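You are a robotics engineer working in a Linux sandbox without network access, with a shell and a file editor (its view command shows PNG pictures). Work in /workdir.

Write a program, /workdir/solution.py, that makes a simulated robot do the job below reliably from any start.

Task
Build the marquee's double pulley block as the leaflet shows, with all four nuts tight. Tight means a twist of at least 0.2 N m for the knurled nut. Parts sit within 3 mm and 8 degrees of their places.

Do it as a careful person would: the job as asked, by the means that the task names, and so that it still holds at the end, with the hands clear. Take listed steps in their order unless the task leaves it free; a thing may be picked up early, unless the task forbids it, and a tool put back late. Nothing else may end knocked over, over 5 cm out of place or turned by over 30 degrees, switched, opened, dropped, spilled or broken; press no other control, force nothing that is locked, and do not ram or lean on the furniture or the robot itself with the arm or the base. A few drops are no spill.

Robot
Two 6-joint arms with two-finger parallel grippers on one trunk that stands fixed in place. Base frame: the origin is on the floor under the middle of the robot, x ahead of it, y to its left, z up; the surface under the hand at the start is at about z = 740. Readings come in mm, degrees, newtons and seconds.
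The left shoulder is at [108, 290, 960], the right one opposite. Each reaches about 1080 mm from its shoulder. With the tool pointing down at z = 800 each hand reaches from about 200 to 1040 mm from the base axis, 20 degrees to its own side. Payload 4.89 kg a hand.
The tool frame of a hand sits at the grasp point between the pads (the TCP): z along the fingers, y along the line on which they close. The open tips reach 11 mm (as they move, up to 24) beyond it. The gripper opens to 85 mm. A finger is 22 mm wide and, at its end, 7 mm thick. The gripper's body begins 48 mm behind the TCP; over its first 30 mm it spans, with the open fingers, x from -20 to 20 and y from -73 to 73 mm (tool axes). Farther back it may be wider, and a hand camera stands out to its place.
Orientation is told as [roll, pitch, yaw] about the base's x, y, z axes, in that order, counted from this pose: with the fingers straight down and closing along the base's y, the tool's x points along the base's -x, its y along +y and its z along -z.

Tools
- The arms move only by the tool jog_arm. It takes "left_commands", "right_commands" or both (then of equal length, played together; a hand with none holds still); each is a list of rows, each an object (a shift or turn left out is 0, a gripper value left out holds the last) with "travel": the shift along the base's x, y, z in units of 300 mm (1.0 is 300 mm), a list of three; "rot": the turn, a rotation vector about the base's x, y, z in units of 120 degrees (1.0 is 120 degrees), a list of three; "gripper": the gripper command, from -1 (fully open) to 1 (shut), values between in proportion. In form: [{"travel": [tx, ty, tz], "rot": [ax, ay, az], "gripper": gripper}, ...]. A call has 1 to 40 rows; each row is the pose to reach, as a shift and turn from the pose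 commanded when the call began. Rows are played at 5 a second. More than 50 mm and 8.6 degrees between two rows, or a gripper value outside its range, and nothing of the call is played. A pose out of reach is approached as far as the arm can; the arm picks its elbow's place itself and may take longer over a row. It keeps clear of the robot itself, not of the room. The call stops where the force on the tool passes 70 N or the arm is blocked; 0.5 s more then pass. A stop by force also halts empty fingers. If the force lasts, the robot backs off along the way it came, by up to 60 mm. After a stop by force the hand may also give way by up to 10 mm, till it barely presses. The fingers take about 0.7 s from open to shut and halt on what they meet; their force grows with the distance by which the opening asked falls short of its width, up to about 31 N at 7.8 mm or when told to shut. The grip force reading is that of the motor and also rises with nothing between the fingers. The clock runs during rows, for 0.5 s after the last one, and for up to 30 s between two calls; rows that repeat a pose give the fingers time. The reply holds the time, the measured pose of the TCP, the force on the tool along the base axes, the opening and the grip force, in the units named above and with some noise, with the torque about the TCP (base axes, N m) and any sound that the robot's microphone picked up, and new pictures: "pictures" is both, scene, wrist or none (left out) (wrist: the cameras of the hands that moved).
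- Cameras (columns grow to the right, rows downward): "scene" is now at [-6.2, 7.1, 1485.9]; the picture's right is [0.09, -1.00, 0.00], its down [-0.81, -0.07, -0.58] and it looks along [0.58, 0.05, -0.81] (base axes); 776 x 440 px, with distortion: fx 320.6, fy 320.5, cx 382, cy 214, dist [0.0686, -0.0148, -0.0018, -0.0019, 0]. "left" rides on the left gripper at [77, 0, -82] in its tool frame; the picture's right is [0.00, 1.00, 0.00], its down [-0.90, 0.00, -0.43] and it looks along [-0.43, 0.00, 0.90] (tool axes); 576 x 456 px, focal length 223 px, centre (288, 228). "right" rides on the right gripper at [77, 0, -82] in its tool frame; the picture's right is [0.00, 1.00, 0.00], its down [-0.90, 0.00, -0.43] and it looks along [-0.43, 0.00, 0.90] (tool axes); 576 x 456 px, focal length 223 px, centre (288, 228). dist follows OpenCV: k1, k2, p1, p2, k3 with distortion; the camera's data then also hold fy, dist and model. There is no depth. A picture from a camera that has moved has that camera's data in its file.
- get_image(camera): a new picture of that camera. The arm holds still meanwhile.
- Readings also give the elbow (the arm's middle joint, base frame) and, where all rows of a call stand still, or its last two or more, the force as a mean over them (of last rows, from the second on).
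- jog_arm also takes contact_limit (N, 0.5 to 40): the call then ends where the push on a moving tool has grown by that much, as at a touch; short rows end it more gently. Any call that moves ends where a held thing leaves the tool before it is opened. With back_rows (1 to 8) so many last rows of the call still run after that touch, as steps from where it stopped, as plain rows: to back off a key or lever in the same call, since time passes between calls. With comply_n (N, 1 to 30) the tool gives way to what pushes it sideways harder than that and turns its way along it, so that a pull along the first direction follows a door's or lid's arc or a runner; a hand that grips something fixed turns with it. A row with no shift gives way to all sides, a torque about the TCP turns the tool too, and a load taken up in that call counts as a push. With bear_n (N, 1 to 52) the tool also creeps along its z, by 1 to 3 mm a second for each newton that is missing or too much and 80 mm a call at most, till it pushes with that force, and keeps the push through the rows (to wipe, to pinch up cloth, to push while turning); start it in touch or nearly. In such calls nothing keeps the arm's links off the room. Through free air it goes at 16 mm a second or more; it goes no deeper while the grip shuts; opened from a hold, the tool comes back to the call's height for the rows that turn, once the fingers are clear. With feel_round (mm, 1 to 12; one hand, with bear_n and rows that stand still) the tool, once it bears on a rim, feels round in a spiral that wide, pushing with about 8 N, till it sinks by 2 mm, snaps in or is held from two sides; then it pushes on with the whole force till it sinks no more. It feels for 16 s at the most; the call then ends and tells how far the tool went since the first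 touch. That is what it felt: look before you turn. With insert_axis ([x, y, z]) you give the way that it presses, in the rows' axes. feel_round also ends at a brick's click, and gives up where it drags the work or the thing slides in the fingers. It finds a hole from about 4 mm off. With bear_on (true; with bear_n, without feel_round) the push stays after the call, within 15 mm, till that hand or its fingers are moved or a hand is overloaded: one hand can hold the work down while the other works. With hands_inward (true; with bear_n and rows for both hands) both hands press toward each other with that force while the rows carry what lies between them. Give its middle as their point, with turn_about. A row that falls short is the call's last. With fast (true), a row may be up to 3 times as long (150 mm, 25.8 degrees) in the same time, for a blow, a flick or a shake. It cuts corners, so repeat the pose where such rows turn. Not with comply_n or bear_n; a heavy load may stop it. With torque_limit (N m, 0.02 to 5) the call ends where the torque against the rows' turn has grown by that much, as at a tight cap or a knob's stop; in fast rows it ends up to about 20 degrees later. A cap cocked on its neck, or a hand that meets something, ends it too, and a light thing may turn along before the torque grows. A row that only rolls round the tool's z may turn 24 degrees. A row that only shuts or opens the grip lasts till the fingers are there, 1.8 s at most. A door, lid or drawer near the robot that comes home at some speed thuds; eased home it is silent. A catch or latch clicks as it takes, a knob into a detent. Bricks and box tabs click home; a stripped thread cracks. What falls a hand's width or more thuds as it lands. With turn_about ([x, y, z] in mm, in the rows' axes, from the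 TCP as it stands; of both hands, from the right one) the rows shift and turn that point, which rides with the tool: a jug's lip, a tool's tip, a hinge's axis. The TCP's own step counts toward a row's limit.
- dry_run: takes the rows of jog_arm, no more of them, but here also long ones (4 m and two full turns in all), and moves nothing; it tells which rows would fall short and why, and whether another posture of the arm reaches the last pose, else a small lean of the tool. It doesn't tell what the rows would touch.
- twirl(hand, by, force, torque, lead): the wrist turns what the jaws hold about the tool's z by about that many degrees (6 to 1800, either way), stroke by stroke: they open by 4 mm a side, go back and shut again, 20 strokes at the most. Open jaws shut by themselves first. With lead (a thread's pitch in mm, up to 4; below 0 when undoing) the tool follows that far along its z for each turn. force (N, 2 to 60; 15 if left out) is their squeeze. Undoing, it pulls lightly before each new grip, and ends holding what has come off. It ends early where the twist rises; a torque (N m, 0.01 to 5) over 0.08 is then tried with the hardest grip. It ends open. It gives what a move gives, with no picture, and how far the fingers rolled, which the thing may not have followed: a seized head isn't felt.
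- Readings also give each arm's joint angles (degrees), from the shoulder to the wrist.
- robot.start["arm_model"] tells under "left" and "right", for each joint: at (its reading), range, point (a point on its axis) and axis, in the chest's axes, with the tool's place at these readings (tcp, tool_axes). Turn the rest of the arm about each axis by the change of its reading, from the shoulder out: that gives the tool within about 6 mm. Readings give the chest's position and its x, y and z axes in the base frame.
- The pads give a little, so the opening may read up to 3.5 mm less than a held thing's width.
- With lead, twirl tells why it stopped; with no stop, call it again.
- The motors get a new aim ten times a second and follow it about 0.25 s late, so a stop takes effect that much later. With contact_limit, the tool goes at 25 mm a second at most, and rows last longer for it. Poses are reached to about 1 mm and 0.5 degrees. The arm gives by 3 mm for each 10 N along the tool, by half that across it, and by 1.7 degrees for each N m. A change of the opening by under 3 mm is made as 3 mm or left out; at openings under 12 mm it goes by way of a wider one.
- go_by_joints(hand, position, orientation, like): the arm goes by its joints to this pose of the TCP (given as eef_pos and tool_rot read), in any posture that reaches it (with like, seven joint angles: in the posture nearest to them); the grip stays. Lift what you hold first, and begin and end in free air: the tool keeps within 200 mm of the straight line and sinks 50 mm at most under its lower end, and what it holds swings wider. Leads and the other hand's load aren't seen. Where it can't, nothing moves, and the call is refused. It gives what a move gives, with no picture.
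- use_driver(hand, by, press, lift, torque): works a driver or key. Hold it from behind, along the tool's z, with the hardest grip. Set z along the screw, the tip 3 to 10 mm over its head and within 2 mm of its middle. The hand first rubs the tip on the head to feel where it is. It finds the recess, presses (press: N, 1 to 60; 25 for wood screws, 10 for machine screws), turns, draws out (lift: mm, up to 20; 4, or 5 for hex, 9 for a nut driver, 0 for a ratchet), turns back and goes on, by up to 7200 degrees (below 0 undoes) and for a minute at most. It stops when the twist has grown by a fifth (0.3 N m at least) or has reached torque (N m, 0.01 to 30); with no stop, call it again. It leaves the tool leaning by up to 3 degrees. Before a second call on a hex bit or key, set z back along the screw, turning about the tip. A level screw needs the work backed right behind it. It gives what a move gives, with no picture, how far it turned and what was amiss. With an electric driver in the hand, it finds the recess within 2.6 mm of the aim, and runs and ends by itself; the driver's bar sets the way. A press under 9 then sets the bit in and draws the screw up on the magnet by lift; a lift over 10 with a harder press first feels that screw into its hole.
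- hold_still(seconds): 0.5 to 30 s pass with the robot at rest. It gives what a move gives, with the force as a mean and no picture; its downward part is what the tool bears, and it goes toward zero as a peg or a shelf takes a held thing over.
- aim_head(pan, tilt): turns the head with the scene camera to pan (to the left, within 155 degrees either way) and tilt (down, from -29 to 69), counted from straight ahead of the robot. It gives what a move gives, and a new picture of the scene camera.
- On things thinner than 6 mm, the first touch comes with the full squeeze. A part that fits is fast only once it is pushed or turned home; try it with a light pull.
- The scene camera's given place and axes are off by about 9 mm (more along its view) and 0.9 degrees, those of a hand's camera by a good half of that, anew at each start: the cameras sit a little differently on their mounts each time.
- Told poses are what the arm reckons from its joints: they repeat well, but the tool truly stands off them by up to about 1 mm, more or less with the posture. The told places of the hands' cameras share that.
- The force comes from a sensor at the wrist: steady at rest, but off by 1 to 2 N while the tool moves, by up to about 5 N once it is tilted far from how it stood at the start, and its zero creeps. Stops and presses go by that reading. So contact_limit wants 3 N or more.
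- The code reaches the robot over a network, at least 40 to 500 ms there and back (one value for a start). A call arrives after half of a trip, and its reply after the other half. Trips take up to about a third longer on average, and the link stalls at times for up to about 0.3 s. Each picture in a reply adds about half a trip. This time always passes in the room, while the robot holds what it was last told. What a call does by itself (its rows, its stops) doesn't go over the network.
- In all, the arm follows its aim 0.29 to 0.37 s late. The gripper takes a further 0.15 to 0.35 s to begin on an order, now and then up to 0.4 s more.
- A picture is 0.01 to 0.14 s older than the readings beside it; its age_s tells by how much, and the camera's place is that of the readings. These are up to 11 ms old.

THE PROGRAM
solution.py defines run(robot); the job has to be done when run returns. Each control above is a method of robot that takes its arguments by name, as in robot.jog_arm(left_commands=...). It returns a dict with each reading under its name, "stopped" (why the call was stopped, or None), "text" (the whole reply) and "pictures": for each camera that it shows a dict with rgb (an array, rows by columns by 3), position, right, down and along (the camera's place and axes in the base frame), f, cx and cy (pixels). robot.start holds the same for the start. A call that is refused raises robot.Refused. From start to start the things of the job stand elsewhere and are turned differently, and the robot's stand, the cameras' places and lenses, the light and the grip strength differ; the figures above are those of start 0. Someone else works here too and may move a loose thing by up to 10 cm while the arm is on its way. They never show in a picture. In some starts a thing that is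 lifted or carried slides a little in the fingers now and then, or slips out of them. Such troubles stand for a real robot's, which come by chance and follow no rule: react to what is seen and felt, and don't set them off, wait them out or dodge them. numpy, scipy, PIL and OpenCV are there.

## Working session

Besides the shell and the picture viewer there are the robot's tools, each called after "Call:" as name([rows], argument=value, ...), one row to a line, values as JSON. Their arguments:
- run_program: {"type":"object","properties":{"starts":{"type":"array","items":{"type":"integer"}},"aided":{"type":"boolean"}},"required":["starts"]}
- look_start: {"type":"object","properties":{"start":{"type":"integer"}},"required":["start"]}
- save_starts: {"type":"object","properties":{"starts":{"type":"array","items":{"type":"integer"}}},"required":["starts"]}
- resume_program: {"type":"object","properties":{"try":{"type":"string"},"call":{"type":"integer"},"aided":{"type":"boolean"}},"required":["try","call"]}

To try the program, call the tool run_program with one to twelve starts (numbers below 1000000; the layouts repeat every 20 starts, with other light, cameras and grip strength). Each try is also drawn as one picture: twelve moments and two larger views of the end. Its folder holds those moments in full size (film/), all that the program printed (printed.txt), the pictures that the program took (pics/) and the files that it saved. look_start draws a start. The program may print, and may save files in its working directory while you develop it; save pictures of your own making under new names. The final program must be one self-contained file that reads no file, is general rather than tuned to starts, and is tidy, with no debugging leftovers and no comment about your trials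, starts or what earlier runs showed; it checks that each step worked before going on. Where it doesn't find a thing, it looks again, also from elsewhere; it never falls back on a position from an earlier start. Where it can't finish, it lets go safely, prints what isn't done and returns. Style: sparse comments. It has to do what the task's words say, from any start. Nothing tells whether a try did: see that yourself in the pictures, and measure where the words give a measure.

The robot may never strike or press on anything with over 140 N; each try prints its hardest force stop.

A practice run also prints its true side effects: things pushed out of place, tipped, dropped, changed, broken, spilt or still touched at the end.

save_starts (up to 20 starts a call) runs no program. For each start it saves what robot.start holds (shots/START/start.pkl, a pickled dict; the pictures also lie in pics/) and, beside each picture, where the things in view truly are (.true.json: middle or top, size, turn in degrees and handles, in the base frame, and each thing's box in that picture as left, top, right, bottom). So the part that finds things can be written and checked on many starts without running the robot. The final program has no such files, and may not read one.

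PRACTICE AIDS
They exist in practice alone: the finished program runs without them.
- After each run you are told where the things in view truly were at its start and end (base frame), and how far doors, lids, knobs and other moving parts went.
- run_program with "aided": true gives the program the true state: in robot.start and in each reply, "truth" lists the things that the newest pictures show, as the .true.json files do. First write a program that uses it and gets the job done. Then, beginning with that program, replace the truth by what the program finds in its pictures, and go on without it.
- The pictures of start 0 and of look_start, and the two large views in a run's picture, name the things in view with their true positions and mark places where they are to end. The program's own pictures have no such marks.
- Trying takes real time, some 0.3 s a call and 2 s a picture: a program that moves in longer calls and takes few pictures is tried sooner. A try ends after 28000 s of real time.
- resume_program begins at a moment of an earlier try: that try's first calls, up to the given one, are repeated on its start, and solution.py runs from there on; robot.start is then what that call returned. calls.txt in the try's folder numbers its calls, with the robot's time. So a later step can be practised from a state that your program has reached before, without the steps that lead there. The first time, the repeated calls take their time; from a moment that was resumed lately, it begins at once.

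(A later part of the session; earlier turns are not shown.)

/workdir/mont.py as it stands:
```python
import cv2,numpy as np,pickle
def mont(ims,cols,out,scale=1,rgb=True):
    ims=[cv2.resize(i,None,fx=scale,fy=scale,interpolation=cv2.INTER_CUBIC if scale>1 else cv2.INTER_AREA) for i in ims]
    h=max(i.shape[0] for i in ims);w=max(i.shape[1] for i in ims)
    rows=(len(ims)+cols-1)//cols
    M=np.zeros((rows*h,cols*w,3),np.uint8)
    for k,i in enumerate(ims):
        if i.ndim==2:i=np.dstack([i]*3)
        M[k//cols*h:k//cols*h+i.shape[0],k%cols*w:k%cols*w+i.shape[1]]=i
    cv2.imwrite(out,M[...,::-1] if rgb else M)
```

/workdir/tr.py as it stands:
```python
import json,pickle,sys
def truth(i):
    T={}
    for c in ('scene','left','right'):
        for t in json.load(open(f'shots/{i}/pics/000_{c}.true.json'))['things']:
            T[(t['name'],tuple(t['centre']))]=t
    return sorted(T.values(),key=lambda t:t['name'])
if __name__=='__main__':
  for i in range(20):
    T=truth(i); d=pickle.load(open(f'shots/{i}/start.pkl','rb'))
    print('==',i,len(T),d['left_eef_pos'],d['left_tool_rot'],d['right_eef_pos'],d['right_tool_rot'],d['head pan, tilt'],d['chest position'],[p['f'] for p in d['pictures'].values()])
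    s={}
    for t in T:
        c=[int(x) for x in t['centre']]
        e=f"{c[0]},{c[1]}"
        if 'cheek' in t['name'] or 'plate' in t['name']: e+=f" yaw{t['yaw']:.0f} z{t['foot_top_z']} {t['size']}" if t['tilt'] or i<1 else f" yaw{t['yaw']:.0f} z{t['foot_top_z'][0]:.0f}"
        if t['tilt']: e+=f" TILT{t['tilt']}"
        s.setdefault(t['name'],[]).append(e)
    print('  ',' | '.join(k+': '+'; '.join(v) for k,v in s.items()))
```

```bash
cd /workdir; cat rec.py mk.py lg sv.py off.py; ls -la runs | tail -15; ls -la --time-style=full-iso runs/011_start37 | head -30; nproc; free -g
```

```text
# dev only: logs every call of the robot
import pickle,time,numpy as np,cv2
LOG=open('log.txt','a',buffering=1)
np.set_printoptions(suppress=True,precision=2,linewidth=200)
def log(*a):print(*[round(float(x),2) if isinstance(x,(float,np.floating)) else x for x in a],file=LOG)
def dump(b):
    n=b.bench;T=lambda t:t and (t.kind.name,t.pose)
    return dict(arms={a.name:(a.mount,a.table,T(a.held)) for a in b.arms},loose=[T(t) for t in n.loose],block=n.block and (n.block.pose,[T(p) for p in n.block.parts]),rack=n.rack and n.rack.pose,leaflet=n.leaflet and (n.leaflet.pose,n.leaflet.half_width),bare=np.packbits(n.floor.bare))
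class Rec:
    def __init__(s,robot,n=0):
        s._r=robot;s.start=robot.start;s.Refused=robot.Refused;s.n=n;s.t0=time.time();s.f=open('calls.pkl','wb');s.b=None
    def watch(s,b):s.b=b
    def resume(s,G):
        import json
        cfg=json.load(open('/workdir/cfg.json'))
        if 'steps' in cfg:del G['STEPS'][cfg['steps']:]
        if 'try' not in cfg:return
        f=open('/workdir/runs/'+cfg['try']+'/calls.pkl','rb')
        while True:
            c=pickle.load(f)
            if c[0]>cfg['call'] and 'state' in c[3]:break
        st=c[3]['state'];s.n=cfg['call'];K={k.name:k for k in G.values() if isinstance(k,G['Kind'])};T=lambda t:t and G['Thing'](K[t[0]],t[1]);b=s.b.bench
        b.loose=[T(t) for t in st['loose']];b.block=G['Block'](st['block'][0]);b.block.parts=[T(t) for t in st['block'][1]]
        b.rack=G['Boxes'](st['rack'],G['REST']);b.leaflet=G['Leaflet'](*st['leaflet']);b.floor.bare=np.unpackbits(st['bare'])[:b.floor.bare.size].reshape(b.floor.bare.shape)>0
        for a in s.b.arms:a.mount,a.table,h=st['arms'][a.name];a.held=T(h)
        del G['STEPS'][:len(b.block.parts)]
        pickle.dump((s.n,'start',{},{k:v for k,v in s.start.items() if k!='pictures'}),s.f)
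        return lambda:exec(cfg.get('do',''),dict(G,builder=s.b))
    def stock(s):
        n=s.b.bench
        log('STOCK',{k:sum(t.kind.name==k for t in n.loose) for k in sorted({t.kind.name for t in n.loose})},'leaflet',n.leaflet and (n.leaflet.pose[:2,3],n.leaflet.pose[1,0].round(2),round(n.leaflet.half_width)))
        im=np.dstack([n.floor.white*120,n.floor.bare*120,n.floor.bare*0]).astype(np.uint8)
        for t in n.solids():
            for h in(3,18):im[t.distance(n.floor.grid+(0,0,h))<0,2]=255
        cv2.imwrite('floor.png',im[::-1,::-1])
    def __getattr__(s,name):
        def call(**kw):
            s.n+=1
            try:r=getattr(s._r,name)(**kw)
            except s.Refused as e:log(f'  #{s.n} REFUSED',name,e);raise
            d={k:v for k,v in r.items() if k!='pictures'}
            if name=='get_image' and s.b:d['state']=dump(s.b)
            pickle.dump((s.n,name,kw,d),s.f);s.f.flush()
            if name=='get_image':log(f'  #{s.n} pic',kw['camera'],*[(t['name'][:7],t['centre'],t['yaw']) for t in r.get('truth',[]) if t['name'][:4] in('knur','bolt') and t['centre'][2]>770]);return r
            if name=='dry_run':log(f'  #{s.n} dry',r['text']);return r
            h='left' if 'left_commands' in kw or kw.get('hand')=='left' else 'right'
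            rows=kw.get(h+'_commands');o={k[:4]:v for k,v in kw.items() if 'commands' not in k and k!='hand'}
            extra=[l for l in r['text'].split('\n') if not l.startswith(('time','left_','right_','left joints','right joints','chest','head','truth','stopped'))]
            c=lambda v:','.join(f'{x:g}' for x in np.round(v,2))
            log(f"  #{s.n} {r.get('time'):.0f}s/{time.time()-s.t0:.0f} {name[:3]} {h[0]}",len(rows) if rows else '',c(np.round(np.array(rows[-1].get('travel',[0,0,0]))*300,1)) if rows else '',o or '','->',c(r[h+'_eef_pos']),c(r[h+'_tool_rot']),'F',c(r.get(h+'_mean force',r[h+'_contact_force'])),'M',c(r[h+'_moment']),'w',r[h+'_grip_width'],round(r[h+'_gripper_force']),(r['stopped'] or '').replace('the force on the tool changed by as much as was asked','CONTACT').split('; the commanded')[0],extra or '')
            return r
        return call
import glob,sys
s=''.join(open(f).read() for f in sorted(glob.glob('/workdir/src/*.py')))
if 'final' in sys.argv:s=''.join(l for l in s.splitlines(True) if '# DEV' not in l)
else:s=s.replace('\nTABLE_Z =',"\nimport sys; sys.path.insert(0, '/workdir')\nfrom rec import Rec, log\n\nTABLE_Z =",1)
open('/workdir/solution.py','w').write(s);compile(s,'s','exec')
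#!/bin/bash
# lg run from to : compact log
sed "s/{'[^}]*} //; s/jog //; s/array//g; s/np.float64//g; s/np.int64//g; s/  */ /g; s/stopped in row/STOP/; s/(left hand)//; s/(right hand)//" /workdir/runs/${1/_/_start}/log.txt | awk -v a=${2:-0} -v b=${3:-99999} '/^ #/{n=substr($1,2)+0} n>=a&&n<=b' | cut -c1-${4:-170}
# show views: sv.py run n n ... [s=scale] [c=half]
from off import *
o=dict(a.split('=') for a in sys.argv[1:] if '=' in a);ims=[];run=None
for a in sys.argv[1:]:
    if '=' in a:continue
    if '_' in a:run=a;continue
    v=run_views(run,[int(a)])[int(a)];b=v.bench
    T=[] if 'raw' in o else b.loose+[b.block]*bool(b.block)+([v.load] if v.load else [])
    im=crop(v,T,carry(v.tool,(0,0,float(o.get('z',30)))),int(o['c']),int(o.get('s',3))) if 'c' in o else draw(v,T,float(o.get('s',1)),False)
    im=im.copy();cv2.putText(im,f'{run} #{a}',(3,14),0,.5,(255,255,0));ims.append(im)
mont(ims,int(o.get('n',min(len(ims),max(1,1500//ims[0].shape[1])))),'/tmp/a.png')
import glob,pickle,sys
def log(*a):print(*[round(float(x),2) if isinstance(x,float) else x for x in a])
exec(''.join(open(f).read() for f in sorted(glob.glob('/workdir/src/*.py'))))
from tr import truth
from mont import mont
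np.set_printoptions(suppress=True,precision=2,linewidth=200)
KINDS={k.name:k for k in RINGS+(BASE,CHEEK,PLATE)}
class FA:
    def __init__(s,name):s.name=name;s.mount=np.eye(4);s.table=740.;s.held=None
def mkview(arm,r):
    n=arm.name;a=r[n+'_tool_rot'];arm.pose=frame(r[n+'_eef_pos'],a[2],a[1],a[0])@DOWN;arm.width=r[n+'_grip_width']
    v=View(arm,r['pictures'][n]);v.raw=r['pictures'][n]['rgb'];return v
def oldview(arm,f):
    d=pickle.load(open(f,'rb'));arm.pose=frame(d['p']);arm.pose[:3,:3]=d['R'];arm.width=d['w']
    v=View(arm,d['r']['pictures'][arm.name]);v.raw=d['r']['pictures'][arm.name]['rgb'];return v
def true_things(st):
    out=[]
    for t in truth(st%20):
        k=KINDS[t['name']];M=frame((*t['centre'][:2],756 if k is PLATE else 740),t['yaw'])
        if not k.round:M=M@frame((-5 if k is PLATE else -26,0,0))
        out.append(Thing(k,M))
    return out
def draw(v,things,s=2,label=True):
    im=cv2.resize(v.raw,None,fx=s,fy=s,interpolation=cv2.INTER_CUBIC)
    for t in things:
        u=(v.project(carry(t.pose,t.edges(carry(inverse(t.pose),v.pose[:3,3]))[:,:3]))+.5)*s-.5
        for p in u.round().astype(int):
            if 0<=p[0]<im.shape[1] and 0<=p[1]<im.shape[0]:im[p[1],p[0]]=(0,255,255)
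        if label:cv2.putText(im,f'{t.kind.name[:6]} {t.score:.2f}',tuple(int(a) for a in np.clip(u[0],-999,9999)),0,.4,(255,255,0))
    return im
import json,os
def load_calls(d):
    f=open(d+'/calls.pkl','rb');out=[]
    while True:
        try:out.append(pickle.load(f))
        except EOFError:return out
def mkbench(st):
    b=Bench();T=lambda t:Thing(KINDS[t[0]],t[1])
    b.loose=[T(t) for t in st['loose']]
    if st['block']:b.block=Block(st['block'][0]);b.block.parts=[T(t) for t in st['block'][1]]
    if st['rack'] is not None:b.rack=Boxes(st['rack'],REST)
    if st['leaflet']:b.leaflet=Leaflet(*st['leaflet'])
    b.floor.bare=np.unpackbits(st['bare'])[:b.floor.bare.size].reshape(b.floor.bare.shape)>0
    return b
def run_views(d,only=None):
    """views of a try by call number"""
    if not os.path.isdir(d):d=glob.glob('/workdir/runs/'+d.replace('_','_start'))[0]
    files=[f for f in sorted(glob.glob(d+'/pics/*.png'),key=lambda f:int(os.path.basename(f).split('_')[0])) if not os.path.basename(f).startswith('000')]
    V={};last=None
    calls=load_calls(d)
    files=files[len(files)-sum(c[1]=='get_image' for c in calls):]
    for n,name,kw,r in calls:
        if name=='get_image':
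            f=files.pop(0)
            if kw['camera']=='scene' or last is None or only and n not in only:continue
            p=json.load(open(f[:-3]+'json'));p['rgb']=cv2.imread(f)[...,::-1].copy()
            a=FA(kw['camera']);st=r['state'];a.mount,a.table,h=st['arms'][a.name];a.held=h and Thing(KINDS[h[0]],h[1])
            V[n]=mkview(a,dict(last,pictures={kw['camera']:p}));V[n].bench=mkbench(st)
        elif 'left_eef_pos' in r:last=r
    return V
def crop(v,things,at,half=70,s=4):
    im=draw(v,things,s,False);u=((v.project(np.array(at,float))+.5)*s).astype(int);h=half*s
    im=np.pad(im,((h,h),(h,h),(0,0)));u=np.clip(u,0,[576*s,456*s]);return im[u[1]:u[1]+2*h,u[0]:u[0]+2*h]
drwxr-xr-x  4 agent agent 4096 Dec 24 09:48 006_start23
drwxr-xr-x  4 agent agent 4096 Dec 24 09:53 007_start20
drwxr-xr-x  4 agent agent 4096 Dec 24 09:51 007_start23
drwxr-xr-x  4 agent agent 4096 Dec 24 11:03 008_start20
drwxr-xr-x  4 agent agent 4096 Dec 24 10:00 008_start23
drwxr-xr-x  4 agent agent 4096 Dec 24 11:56 009_start20
drwxr-xr-x  4 agent agent 4096 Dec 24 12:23 010_start20
drwxr-xr-x  4 agent agent 4096 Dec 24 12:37 011_start21
drwxr-xr-x  4 agent agent 4096 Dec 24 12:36 011_start24
drwxr-xr-x  4 agent agent 4096 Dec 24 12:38 011_start26
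drwxr-xr-x  4 agent agent 4096 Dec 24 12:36 011_start28
drwxr-xr-x  4 agent agent 4096 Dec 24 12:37 011_start30
drwxr-xr-x  4 agent agent 4096 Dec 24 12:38 011_start33
drwxr-xr-x  4 agent agent 4096 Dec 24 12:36 011_start35
drwxr-xr-x  4 agent agent 4096 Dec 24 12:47 011_start37
total 6160
drwxr-xr-x  4 agent agent    4096 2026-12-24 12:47:01.670311469 +0000 .
drwxr-xr-x 27 agent agent    4096 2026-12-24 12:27:13.182261340 +0000 ..
-rw-r--r--  1 agent agent 4695785 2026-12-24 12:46:31.943583782 +0000 calls.pkl
-rw-r--r--  1 agent agent   10529 1970-01-01 00:00:00.000000000 +0000 calls.txt
drwxr-xr-x  2 agent agent    4096 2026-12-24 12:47:01.626311467 +0000 film
-rw-r--r--  1 agent agent 1437479 1970-01-01 00:00:00.000000000 +0000 film.png
-rw-r--r--  1 agent agent    5760 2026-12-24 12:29:02.530831504 +0000 floor.png
-rw-r--r--  1 agent agent   38098 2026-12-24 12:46:31.943583782 +0000 log.txt
drwxr-xr-x  2 agent agent   20480 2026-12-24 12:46:28.849809889 +0000 pics
-rw-r--r--  1 agent agent     374 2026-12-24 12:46:29.410310108 +0000 printed.txt
-rw-r--r--  1 agent agent   61514 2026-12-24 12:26:24.666259294 +0000 solution.py
2
               total        used        free      shared  buff/cache   available
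Mem:               3           0           3           0           0           3
Swap:              0           0           0
```

```bash
cd /workdir; ./lg 011_37 0 140 | cut -c1-220
```

```text
 #1 2s/3 l 8 -197.6,181.5,22.6 -> 399.7,519.6,1020.5 0,0,0 F -0.82,0.31,-0.12 M 0.05,0.01,-0.01 w 85.2 0 
 #2 5s/5 r 10 -157.5,-201.1,-140.5 -> 379.9,-359.8,930 0.1,12,0.1 F 0.57,-0.23,-0.69 M -0.02,0.17,0.02 w 85.2 0 
 #3 pic right
 #4 8s/10 r 8 240,29.9,0 -> 620.3,-330.3,929.7 -0.1,-19.9,0 F 0.8,0.17,1.13 M -0.04,-0.03,0 w 85.2 0 
 #5 pic right
 #6 12s/14 r 10 -0.1,270.1,0.1 -> 619.8,-59.5,929.9 -0.1,-20.1,-0.1 F 0.2,0.42,0.96 M -0.02,-0.04,-0.01 w 85.2 0 
 #7 pic right
 #8 15s/18 r 8 -240,-20.1,0 -> 380.2,-80,930.3 -0.1,11.9,-0.2 F -0.29,0.07,-0.25 M 0.05,0.08,-0.01 w 85.2 0 
 #9 pic right
 #10 23s/35 r 12 96,-9.7,-30.1 -> 476.1,-89.8,900.2 0.2,0.1,-76.2 F 0.35,0.34,0.34 M -0.05,0.03,0 w 85.2 0 
 #11 pic right
 #12 29s/43 r 16 -0,0,-0 -> 475.8,-89.8,900.2 0,-0.1,24.2 F 0.62,0.21,0.02 M -0.05,0.07,-0.01 w 85.2 0 
 #13 pic right
 #14 34s/50 r 16 0.1,0,-0 -> 475.6,-89.7,900.2 0.1,-0.1,124.1 F 0.21,0.35,0.24 M 0,0.04,0 w 85.2 0 
 #15 pic right
CAL right [ 0.55 -0.99 4.79 0.2 0.69 -0.26] 739.98 10
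 #16 41s/58 r 20 -76,-430.3,120 -> 400.1,-519.8,1019.7 -0.1,-0.1,0 F 0.19,-0.05,0.44 M -0.07,0.1,-0.01 w 85.2 0 
 #17 43s/61 l 8 -19.9,-159.9,-90.1 -> 379.8,360,930.1 0,12,0.1 F -0.27,0.07,-0.39 M -0.06,-0.07,0.02 w 85.2 0 
 #18 pic left
 #19 46s/65 l 8 240,-30,-0 -> 620.3,329.9,930.3 -0.1,-20.1,-0.3 F 1.04,0.27,1.3 M -0.03,0.02,0 w 85.2 0 
 #20 pic left
 #21 49s/69 l 8 -0.1,-270,-0.1 -> 619.7,59.7,930.4 0,-19.8,-0.2 F 0.51,0.33,1.05 M -0.13,0.07,-0.05 w 85.2 0 
 #22 pic left
 #23 52s/71 l 8 -239.9,20.1,-0.1 -> 379.9,80.2,930.3 -0.1,11.9,0.1 F -1.09,0.32,-0.44 M 0.01,0.07,0 w 85.2 0 
 #24 pic left
 #25 62s/91 l 18 162.8,54.4,-30.1 -> 542.7,134.5,899.6 -0.1,-0.2,-116.9 F -0.19,0.02,0.5 M 0.02,-0.05,0 w 85.2 0 
 #26 pic left
 #27 67s/98 l 16 0,-0,0.1 -> 542.8,134.3,899.8 0,-0.2,-16.9 F -0.58,0.51,0.12 M -0.11,-0.06,0 w 85.2 0 
 #28 pic left
 #29 72s/106 l 16 0,0,0 -> 542.6,134.2,899.8 0.2,0.1,83.3 F -0.35,0.22,0.05 M -0.02,-0.07,0 w 85.2 0 
 #30 pic left
CAL left [ 1.14 -1.14 5.85 0.12 0.3 -0.31] 739.96 11
STOCK leaflet (([849.32, 31.83]), (-0.05), 217)
===== axle sleeve [ 0. 0. 12.]
plans [(11.2, 'left', ([411.02, -75.02, 739.96])), (11.1, 'left', ([621.08, 430.15, 739.96]))]
 #31 94s/171 l 18 -131.7,-209.4,-30 -> 411.6,-75.3,869.7 -0.1,0.1,-39.9 F -0.09,0.79,0.64 M -0.15,0.02,0 w 46.5 0 
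 #32 pic left
found axle sleeve [412.02 -73.47 739.96 0. 0. 0. ] 1.0 1.0
 #33 98s/177 l 5 0.9,1.6,-61.3 -> 412.3,-73.5,808.4 -0.1,0.1,-39.9 F -0.14,0.17,-0.09 M -0.02,-0.05,0.01 w 26.4 0 
 #34 pic left
found axle sleeve [412.02 -72.85 739.96 -0. -0. -0. ] 0.95 1.0
 #35 100s/180 l 7 -0.1,0.6,-23.9 -> 412.3,-72.6,784.8 -0.1,0.1,-39.9 F -0.66,0.63,0.87 M -0.06,-0.05,0.01 w 26.4 0 
 #36 102s/183 l 3 0,0,0 -> 412.3,-72.6,784.9 -0.1,0.1,-39.9 F -0.66,0.66,0.97 M -0.09,-0.04,0.02 w 15.6 27 
 #37 pic left
held [ 0.02 -0.29 -44.94 0.06 -0.13 39.9 ] + [ 0.32 0.04 0. -0. -0. 0. ] q 1.0 0.7
 #38 107s/190 l 15 266.5,133.5,101.9 -> 678.4,61,886.6 0,0,-22 F -0.3,0.43,-0.25 M -0.03,-0.1,0 w 15.6 27 
 #39 108s/193 l 3 0.1,-0.1,-17 -> 678.3,60.8,870 0,0,-22 F 0.3,0.09,0.14 M 0.01,0,0.01 w 15.6 27 
 #40 pic left
held [ 0.25 -0.05 -44.94 0.06 -0.13 39.9 ] + [-0.08 0.08 0. 0. -0. -0. ] q 0.83 0.7
block [678.77 60.68 739.54] -31.98 q 0.86 0.68
 #41 110s/196 l 4 0.2,0.1,-5.8 -> 678.4,60.7,863.9 0,0,-22 F -0.17,0.49,-0.21 M -0.05,-0.02,0.02 w 15.6 27 
 #42 112s/199 l 6 0.1,0,-6 -> 678.6,60.9,857.7 0,0,-22 F -0.09,0.35,0.58 M -0.03,-0.03,0.01 w 15.6 27 
PROBE axle sleeve 77.0 [0. 0.] 0.79 [ 0.12 -0. 0.21 -0.09 -0.07 0.09]
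 #43 116s/204 l 15 0,-0,-61.4 -> 679.2,60.8,796.8 -0.1,0,-22 F -0.17,0.29,1.28 M 0.01,0.02,0.01 w 15.6 27 
SEAT axle sleeve 0.55
 #44 118s/206 l 3 0,0,0 -> 679.2,60.8,796.8 0,0,-22 F 0,0.11,0.99 M 0,0,0.01 w 24.9 0 
 #45 120s/207 l 5 0,0,73.4 -> 678.8,61.1,870.2 0,0,-22 F -0.6,0.3,0.27 M -0.03,-0.02,-0.01 w 24.9 0 
 #46 pic left
block [679.17 60.81 739.48] -31.99 q 0.85 0.93
GAP [-0. -0. -0.75 0. -0. -0. ] 0.76 0.77
===== axle sleeve [57. 0. 12.]
plans [(11.1, 'left', ([621.08, 430.15, 739.96]))]
 #47 124s/212 l 11 -57.8,369.3,-0.1 -> 620.7,430,869.6 -0.1,0.2,10.1 F 0.11,0.57,0.07 M 0.02,0.01,0 w 45.6 0 
 #48 pic left
found axle sleeve [620.96 430.54 739.96 -0. 0. -0. ] 0.98 1.0
 #49 127s/216 l 5 -0,0.4,-61.2 -> 620.8,430.5,808.3 -0.1,0.2,10.1 F 0.14,0.31,0.31 M -0.03,-0.06,0.01 w 25.5 0 
 #50 pic left
found axle sleeve [620.93 430.5 739.96 0. -0. -0. ] 1.0 1.0
 #51 130s/220 l 7 0,-0,-23.9 -> 620.8,430.5,784.9 -0.1,0.2,10.1 F -0.29,0.14,0.51 M 0.01,-0.04,0.01 w 25.5 0 
 #52 132s/223 l 3 0,0,0 -> 620.8,430.5,785 -0.1,0.2,10.1 F -0.28,0.09,0.59 M -0.05,-0.03,0.01 w 15.9 27 
 #53 pic left
held [ 0.29 0.05 -45.04 0.12 -0.19 -10.1 ] + [ 0.45 0.04 -0. 0. 0. -0. ] q 0.91 0.72
 #54 137s/231 l 20 106.1,-399.6,101.7 -> 727.4,30.4,886.5 0,0.1,-21.8 F 0.46,0.23,0.39 M -0.12,0.03,0 w 0.0 22 STOP 20 : the held thing left the tool ['heard: thud']
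 #55 138s/234 l 3 -0.1,0.1,-17 -> 727.2,30,869.3 0,0.1,-21.8 F -0.22,0.06,0.75 M 0.01,-0.08,0.02 w 0.0 22 
 #56 pic left
held [ 0.74 0.01 -45.04 0.12 -0.19 -10.1 ] + [ 0. 0. 0. 0. -0. -0.] q 0.0 0.0
TROUBLE the axle sleeve doesn't sit in the fingers as it should
 #57 140s/236 l 3 0,0,0 -> 727.2,30,869.5 0,0.1,-21.8 F -0.42,-0.02,0.99 M 0.02,-0.05,0.02 w 0.0 22 
 #58 142s/237 l 3 0,0,0 -> 727.2,30,869.5 0,0.1,-21.8 F -0.43,-0.03,1.03 M 0.02,-0.08,0.01 w 9.9 0 
 #59 144s/238 l 3 0,0,0.5 -> 727.2,30,869.5 0,0.1,-21.8 F -0.45,-0.04,1 M 0.03,-0.08,0.01 w 9.9 0 
===== axle sleeve [57. 0. 12.]
 #60 pic left
block [678.74 60.77 739.23] -32.07 q 0.88 0.89
GAP [-0. 0. 0.38 -0. -0. -0. ] 0.32 0.78
GAP [ 0. 0. 27.69 -0. -0. -0. ] 0.43 1.0
 #61 147s/242 l 9 0.4,0.3,0.1 -> 727.5,30.5,869.9 0,0.1,-70.4 F -0.54,-0.09,-0.05 M 0,-0.07,-0.01 w 84.9 0 
 #62 pic left
block [679.11 60.83 740.07] -31.94 q 0.92 1.0
GAP [ 0. 0. 1.4 -0. 0. -0. ] 0.35 0.77
GAP [-0. 0.01 15.37 0. 0. 0. ] 0.37 0.77
 #63 152s/247 l 16 0,0,0 -> 727.3,30.3,869.9 0.1,0.1,29.5 F -0.51,0.48,0.27 M -0.04,-0.08,0 w 84.9 0 
 #64 pic left
block [678.89 60.68 739.62] -32.05 q 0.96 1.0
GAP [ 0. -0. 3.85 0. 0. -0. ] 0.33 0.77
GAP [ 0.01 -0.01 26.9 0. 0. 0. ] 0.47 1.0
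 #65 154s/250 l 6 29.7,-0.5,20 -> 757.4,30.1,889.7 0.1,0.1,0.2 F -0.67,0.27,0.07 M -0.01,-0.04,-0.01 w 84.9 0 
 #66 pic left
 #67 158s/254 l 5 -0,110,0.1 -> 757.2,140.4,890 0.1,0.1,0.2 F -0.08,0.57,0.07 M 0.04,0,0 w 84.9 0 
 #68 pic left
 #69 161s/259 l 8 0,-220.1,0 -> 757,-79.9,889.9 -0.2,-0.2,-0.2 F -0.31,0.12,0.11 M -0.12,0,0 w 84.9 0 
 #70 pic left
 #71 164s/262 l 6 90.7,119.3,0 -> 847.6,39.6,890.1 -0.2,-0.2,-0.2 F -0.27,0.32,0.48 M 0.05,-0.05,0.01 w 84.9 0 
 #72 pic left
 #73 168s/266 l 8 -190.6,-9.4,-0 -> 657.4,30.2,890.2 0.2,-0.1,-0.2 F -0.34,0.55,0.36 M -0.02,0.04,0.01 w 84.9 0 
 #74 pic left
 #75 174s/272 l 18 -257.2,489.9,129.9 -> 399.9,519.7,1020.1 -0.2,0,0.3 F -0.4,0.66,0.16 M 0,0.04,0 w 84.9 0 
 #76 178s/275 r 14 157.2,420.6,-149.9 -> 556.9,-99.5,870.3 -0.1,-0.1,-0.4 F 0.25,0.63,0.25 M 0.01,-0.02,0 w 85.2 0 
 #77 pic right
found drilled cheek [ 567.53 -100.74 752.41 -8.52 3.7 179.39] 1.0 1.0
 #78 181s/279 r 5 -1.8,0.5,-74.1 -> 554.9,-99.3,796 -2.3,-5.7,-0.4 F 0.63,0.91,-0.04 M -0.1,0,0.01 w 72.3 0 
 #79 pic right
found drilled cheek [ 567.86 -100.73 752.73 -8.35 4.33 179.36] 0.9 0.99
 #80 184s/282 r 7 2.7,-0.7,-23.5 -> 557.7,-100.4,772.2 -2.9,-5.6,-0.3 F 0.07,0.6,0.42 M -0.11,0.01,0.01 w 72.0 0 
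 #81 186s/284 r 3 0,0,0 -> 558,-100.3,772.5 -2.8,-5.4,-0.3 F -0.13,0.33,0.3 M -0.04,-0.04,0.01 w 61.5 27 
 #82 pic right
held [ 7.96 0.63 -20.6 -0.1 0.08 -179.96] + [ 0.04 0.86 -0.48 0.39 -0.11 -0.17] q 0.85 0.88
 #83 192s/291 r 20 0,0,89.8 -> 557.8,-100.2,862.2 -2.8,-5.4,-0.3 F 0.13,0.36,-0.23 M -0.03,-0.02,0 w 61.5 26 
 #84 194s/295 r 8 43.3,104.2,0.9 -> 600.9,4.6,863.3 0.3,-0.2,-30.6 F 0.39,0.35,-0.55 M -0.03,0,0.01 w 61.5 27 
 #85 pic right
 #86 198s/300 r 6 0.1,-0.1,-72.1 -> 601.5,4.6,791.6 0.3,-0.2,-30.6 F 0.39,0.3,-0.57 M -0.05,-0.01,0.02 w 61.5 27 
 #87 201s/304 r 14 -0.1,-0.1,-34.1 -> 601.7,4.6,761.2 0.3,-0.2,-30.6 F 0.1,0.8,0.9 M -0.12,-0.03,0.02 w 61.5 26 STOP 13 : CONTACT 
 #88 202s/307 r 4 -0.1,-0.1,-4.1 -> 601.6,4.6,761.2 0.3,-0.2,-30.6 F 0.2,0.7,0.6 M -0.12,-0.04,0.04 w 61.5 27 STOP 3 : CONTACT 
 #89 204s/310 r 3 0,0,0 -> 601.6,4.5,761.2 0.3,-0.2,-30.6 F 0.3,0.51,0.37 M -0.04,0.04,0.02 w 70.8 0 
 #90 206s/312 r 6 0,0,108.8 -> 601.8,4.7,870.5 0.4,-0.2,-30.6 F -0.1,-0.04,0.26 M -0.02,0.01,-0.01 w 70.8 0 
 #91 209s/314 r 6 -30,-105,19.9 -> 572.1,-100.6,890.4 -0.1,-0.1,0.1 F -0.16,-0.21,-0.18 M -0.06,0.05,0 w 84.9 0 
 #92 pic right
 #93 212s/318 r 5 -0.2,110,-0.1 -> 571.4,9.5,890.4 0.1,0,0 F 0.15,0.77,-0.03 M -0.01,-0.05,0 w 84.9 0 
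 #94 pic right
 #95 216s/323 r 8 0,-220,-0.1 -> 571.3,-210.6,889.7 0.1,-0.1,0.1 F -0.19,-0.03,-0.1 M -0.09,-0.02,0 w 84.9 0 
 #96 pic right
 #97 219s/327 r 6 110,110,0.1 -> 681.7,-100.3,889.4 0.1,0,0.1 F 0.92,0.79,0.39 M -0.05,0.05,0.02 w 84.9 0 
 #98 pic right
 #99 223s/332 r 8 -210.1,-0.1,0.1 -> 471.4,-100.6,890 0.1,0,0 F -0.36,0.25,-0.12 M -0.04,0.04,0.01 w 84.9 0 
 #100 pic right
 #101 227s/337 r 11 -141.4,-379.4,0 -> 329.7,-479.1,889.4 0.1,-0.1,0 F -0.24,-0.44,-0.18 M -0.12,0.04,0.01 w 84.9 0 
 #102 pic right
 #103 230s/342 r 6 170.1,-0.2,0.1 -> 500.1,-480.1,889.6 -0.1,0,0 F 1.23,0.43,0.32 M -0.03,0.03,0.01 w 84.9 0 
 #104 pic right
 #105 233s/345 r 6 170,0,0.1 -> 670.2,-479.7,889.9 -0.1,0.1,0.1 F 1.37,0.73,0.14 M -0.13,0.08,-0.01 w 84.9 0 
 #106 pic right
 #107 236s/349 r 6 -0.1,149.9,0 -> 670.3,-330.1,890.4 -0.1,0,0 F 0.73,0.88,-0.32 M 0,0.07,0 w 84.9 0 
 #108 pic right
 #109 240s/353 r 6 -170.1,0,-0.1 -> 500,-330.5,890.2 -0.1,0,0 F -0.6,0.2,-0.15 M 0.01,0.01,0 w 84.9 0 
 #110 pic right
 #111 243s/358 r 6 -170,0.1,-0.1 -> 330.2,-330.1,889.2 -0.1,0,0 F -0.4,0.5,0.11 M -0.08,0.15,0 w 84.9 0 
 #112 pic right
 #113 246s/362 r 6 -0.1,150,0.2 -> 330,-180.1,890 -0.1,0.1,0 F 0.53,1.35,0.12 M -0.01,0.07,-0.01 w 84.9 0 
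 #114 pic right
 #115 250s/365 r 6 170,0,0 -> 500.3,-180.4,890.2 -0.1,0.1,0 F 0.84,0.4,0.28 M -0.01,-0.02,0 w 84.9 0 
 #116 pic right
 #117 253s/369 r 6 169.9,0.1,-0.1 -> 669.9,-180.1,890.2 -0.1,0.1,0 F 0.92,0.34,-0.03 M -0.04,-0.01,-0.02 w 84.9 0 
 #118 pic right
 #119 256s/373 r 6 0,150,-0.1 -> 669.4,-29.6,889.3 0,0.1,0 F 0.5,1.09,0.12 M -0.05,0.03,0 w 84.9 0 
 #120 pic right
 #121 259s/377 r 6 -169.9,-0.1,0.2 -> 499.9,-30.1,890.1 0.1,0,0 F -0.1,0.53,-0.32 M -0.08,0.07,0.01 w 84.9 0 
 #122 pic right
 #123 263s/381 r 6 -170,0,-0 -> 330,-30.3,890 0.1,0.1,0 F -0.43,0.27,-0.15 M -0.03,0.03,0 w 84.9 0 
 #124 pic right
 #125 266s/385 r 6 0,150.1,0 -> 329.7,119.9,890.4 0,0.1,0 F 0.24,1.32,-0.22 M -0.06,0,0 w 84.9 0 
 #126 pic right
 #127 272s/391 r 18 70.1,-640,129.9 -> 400,-520,1019.7 0,0,0 F 0.34,-0.24,-0.01 M -0.08,0.07,0 w 84.9 0 
 #128 276s/393 l 14 100,-399.9,-130 -> 499.6,119.8,890.1 -0.1,0.1,0.3 F 0.29,-0.09,-0.37 M -0.04,0.01,-0.01 w 84.9 0 
 #129 pic left
 #130 279s/398 l 6 170.1,0,-0 -> 670,119.6,889.6 -0.1,0.1,0.3 F 0.47,0.14,0.14 M -0.05,-0.06,0 w 84.9 0 
 #131 pic left
 #132 282s/402 l 6 0,150.1,0.1 -> 670.5,269.8,890.2 -0.2,0.1,0.3 F -0.43,0.78,-0.03 M 0.02,-0.05,0.01 w 84.9 0 
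 #133 pic left
 #134 286s/406 l 6 -170.1,0.1,-0.1 -> 499.9,269.8,890.2 -0.1,0.1,0.3 F -0.65,0.72,0.1 M -0.06,0.02,0.01 w 84.9 0 
 #135 pic left
 #136 289s/411 l 6 -170,0.1,-0.1 -> 330,269.8,889.6 -0.1,0.1,-0.2 F -0.42,0.69,0.11 M -0.13,0.11,0 w 84.9 0 
 #137 pic left
 #138 292s/414 l 6 0,150.1,0.1 -> 330.1,420.3,889.5 -0.2,0.1,-0.2 F -0.28,0.76,-0.34 M 0.02,-0.03,0 w 84.9 0 
 #139 pic left
 #140 295s/418 l 6 170,-0.1,0.1 -> 499.6,420.4,889.9 -0.1,0.1,-0.2 F 0.71,0.41,-0.13 M -0.08,-0.01,0 w 84.9 0 
```

```bash
cd /workdir; for r in runs/0{05,06,07,08,11}_*; do echo "== $r"; grep -n "left the tool\|heard\|TROUBLE" $r/log.txt | sed 's/->.*w /w /' | cut -c1-150 | head -8; done; cat runs/011_start37/printed.txt
```

```text
== runs/005_start9
== runs/006_start20
== runs/006_start23
== runs/007_start20
== runs/007_start23
== runs/008_start20
== runs/008_start23
== runs/011_start21
189:TROUBLE the spacer is no longer where it was seen
292:TROUBLE the block isn't where it was
324:TROUBLE the block isn't where it was
356:TROUBLE the block isn't where it was
388:TROUBLE the block isn't where it was
420:TROUBLE the block isn't where it was
452:TROUBLE the block isn't where it was
484:TROUBLE the block isn't where it was
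== runs/011_start24
264:TROUBLE the block isn't where it was
296:TROUBLE the block isn't where it was
328:TROUBLE the block isn't where it was
360:TROUBLE the block isn't where it was
392:TROUBLE the block isn't where it was
424:TROUBLE the block isn't where it was
456:TROUBLE the block isn't where it was
488:TROUBLE the block isn't where it was
== runs/011_start26
98:TROUBLE the large sheave is no longer where it was seen
282:TROUBLE the block isn't where it was
314:TROUBLE the block isn't where it was
346:TROUBLE the block isn't where it was
378:TROUBLE the block isn't where it was
410:TROUBLE the block isn't where it was
442:TROUBLE the block isn't where it was
474:TROUBLE the block isn't where it was
== runs/011_start28
273:TROUBLE the block isn't where it was
305:TROUBLE the block isn't where it was
337:TROUBLE the block isn't where it was
369:TROUBLE the block isn't where it was
401:TROUBLE the block isn't where it was
433:TROUBLE the block isn't where it was
465:TROUBLE the block isn't where it was
497:TROUBLE the block isn't where it was
== runs/011_start30
123:TROUBLE the large sheave isn't on its seat
146:  #98 202s/307 jog l 17 -185,-186,101.6  w 6 (left hand): the held thing left the tool 
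147:TROUBLE the left hand was stopped on its way (stopped in row 6 (left hand): the held thing left the tool; the commanded pose is now the measured o
311:TROUBLE the block isn't where it was
343:TROUBLE the block isn't where it was
375:TROUBLE the block isn't where it was
407:TROUBLE the block isn't where it was
439:TROUBLE the block isn't where it was
== runs/011_start33
312:TROUBLE the block isn't where it was
344:TROUBLE the block isn't where it was
376:TROUBLE the block isn't where it was
408:TROUBLE the block isn't where it was
440:TROUBLE the block isn't where it was
472:TROUBLE the block isn't where it was
504:TROUBLE the block isn't where it was
536:TROUBLE the block isn't where it was
== runs/011_start35
128:TROUBLE the small sheave is no longer where it was seen
278:TROUBLE the block isn't where it was
310:TROUBLE the block isn't where it was
342:TROUBLE the block isn't where it was
374:TROUBLE the block isn't where it was
406:TROUBLE the block isn't where it was
438:TROUBLE the block isn't where it was
470:TROUBLE the block isn't where it was
== runs/011_start37
73:  #54 137s/231 jog l 20 106.1,-399.6,101.7  w 20 (left hand): the held thing left the tool ['heard: thud']
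77:TROUBLE the axle sleeve doesn't sit in the fingers as it should
184:TROUBLE no axle sleeve is to be seen
246:TROUBLE no axle sleeve is to be seen
308:TROUBLE no axle sleeve is to be seen
370:TROUBLE no axle sleeve is to be seen
432:TROUBLE no axle sleeve is to be seen
494:TROUBLE no axle sleeve is to be seen
Trying again: the axle sleeve doesn't sit in the fingers as it should.
Trying again: no axle sleeve is to be seen.
Trying again: no axle sleeve is to be seen.
Trying again: no axle sleeve is to be seen.
Trying again: no axle sleeve is to be seen.
Trying again: no axle sleeve is to be seen.
Trying again: no axle sleeve is to be seen.
Stopped: no axle sleeve is to be seen.
```

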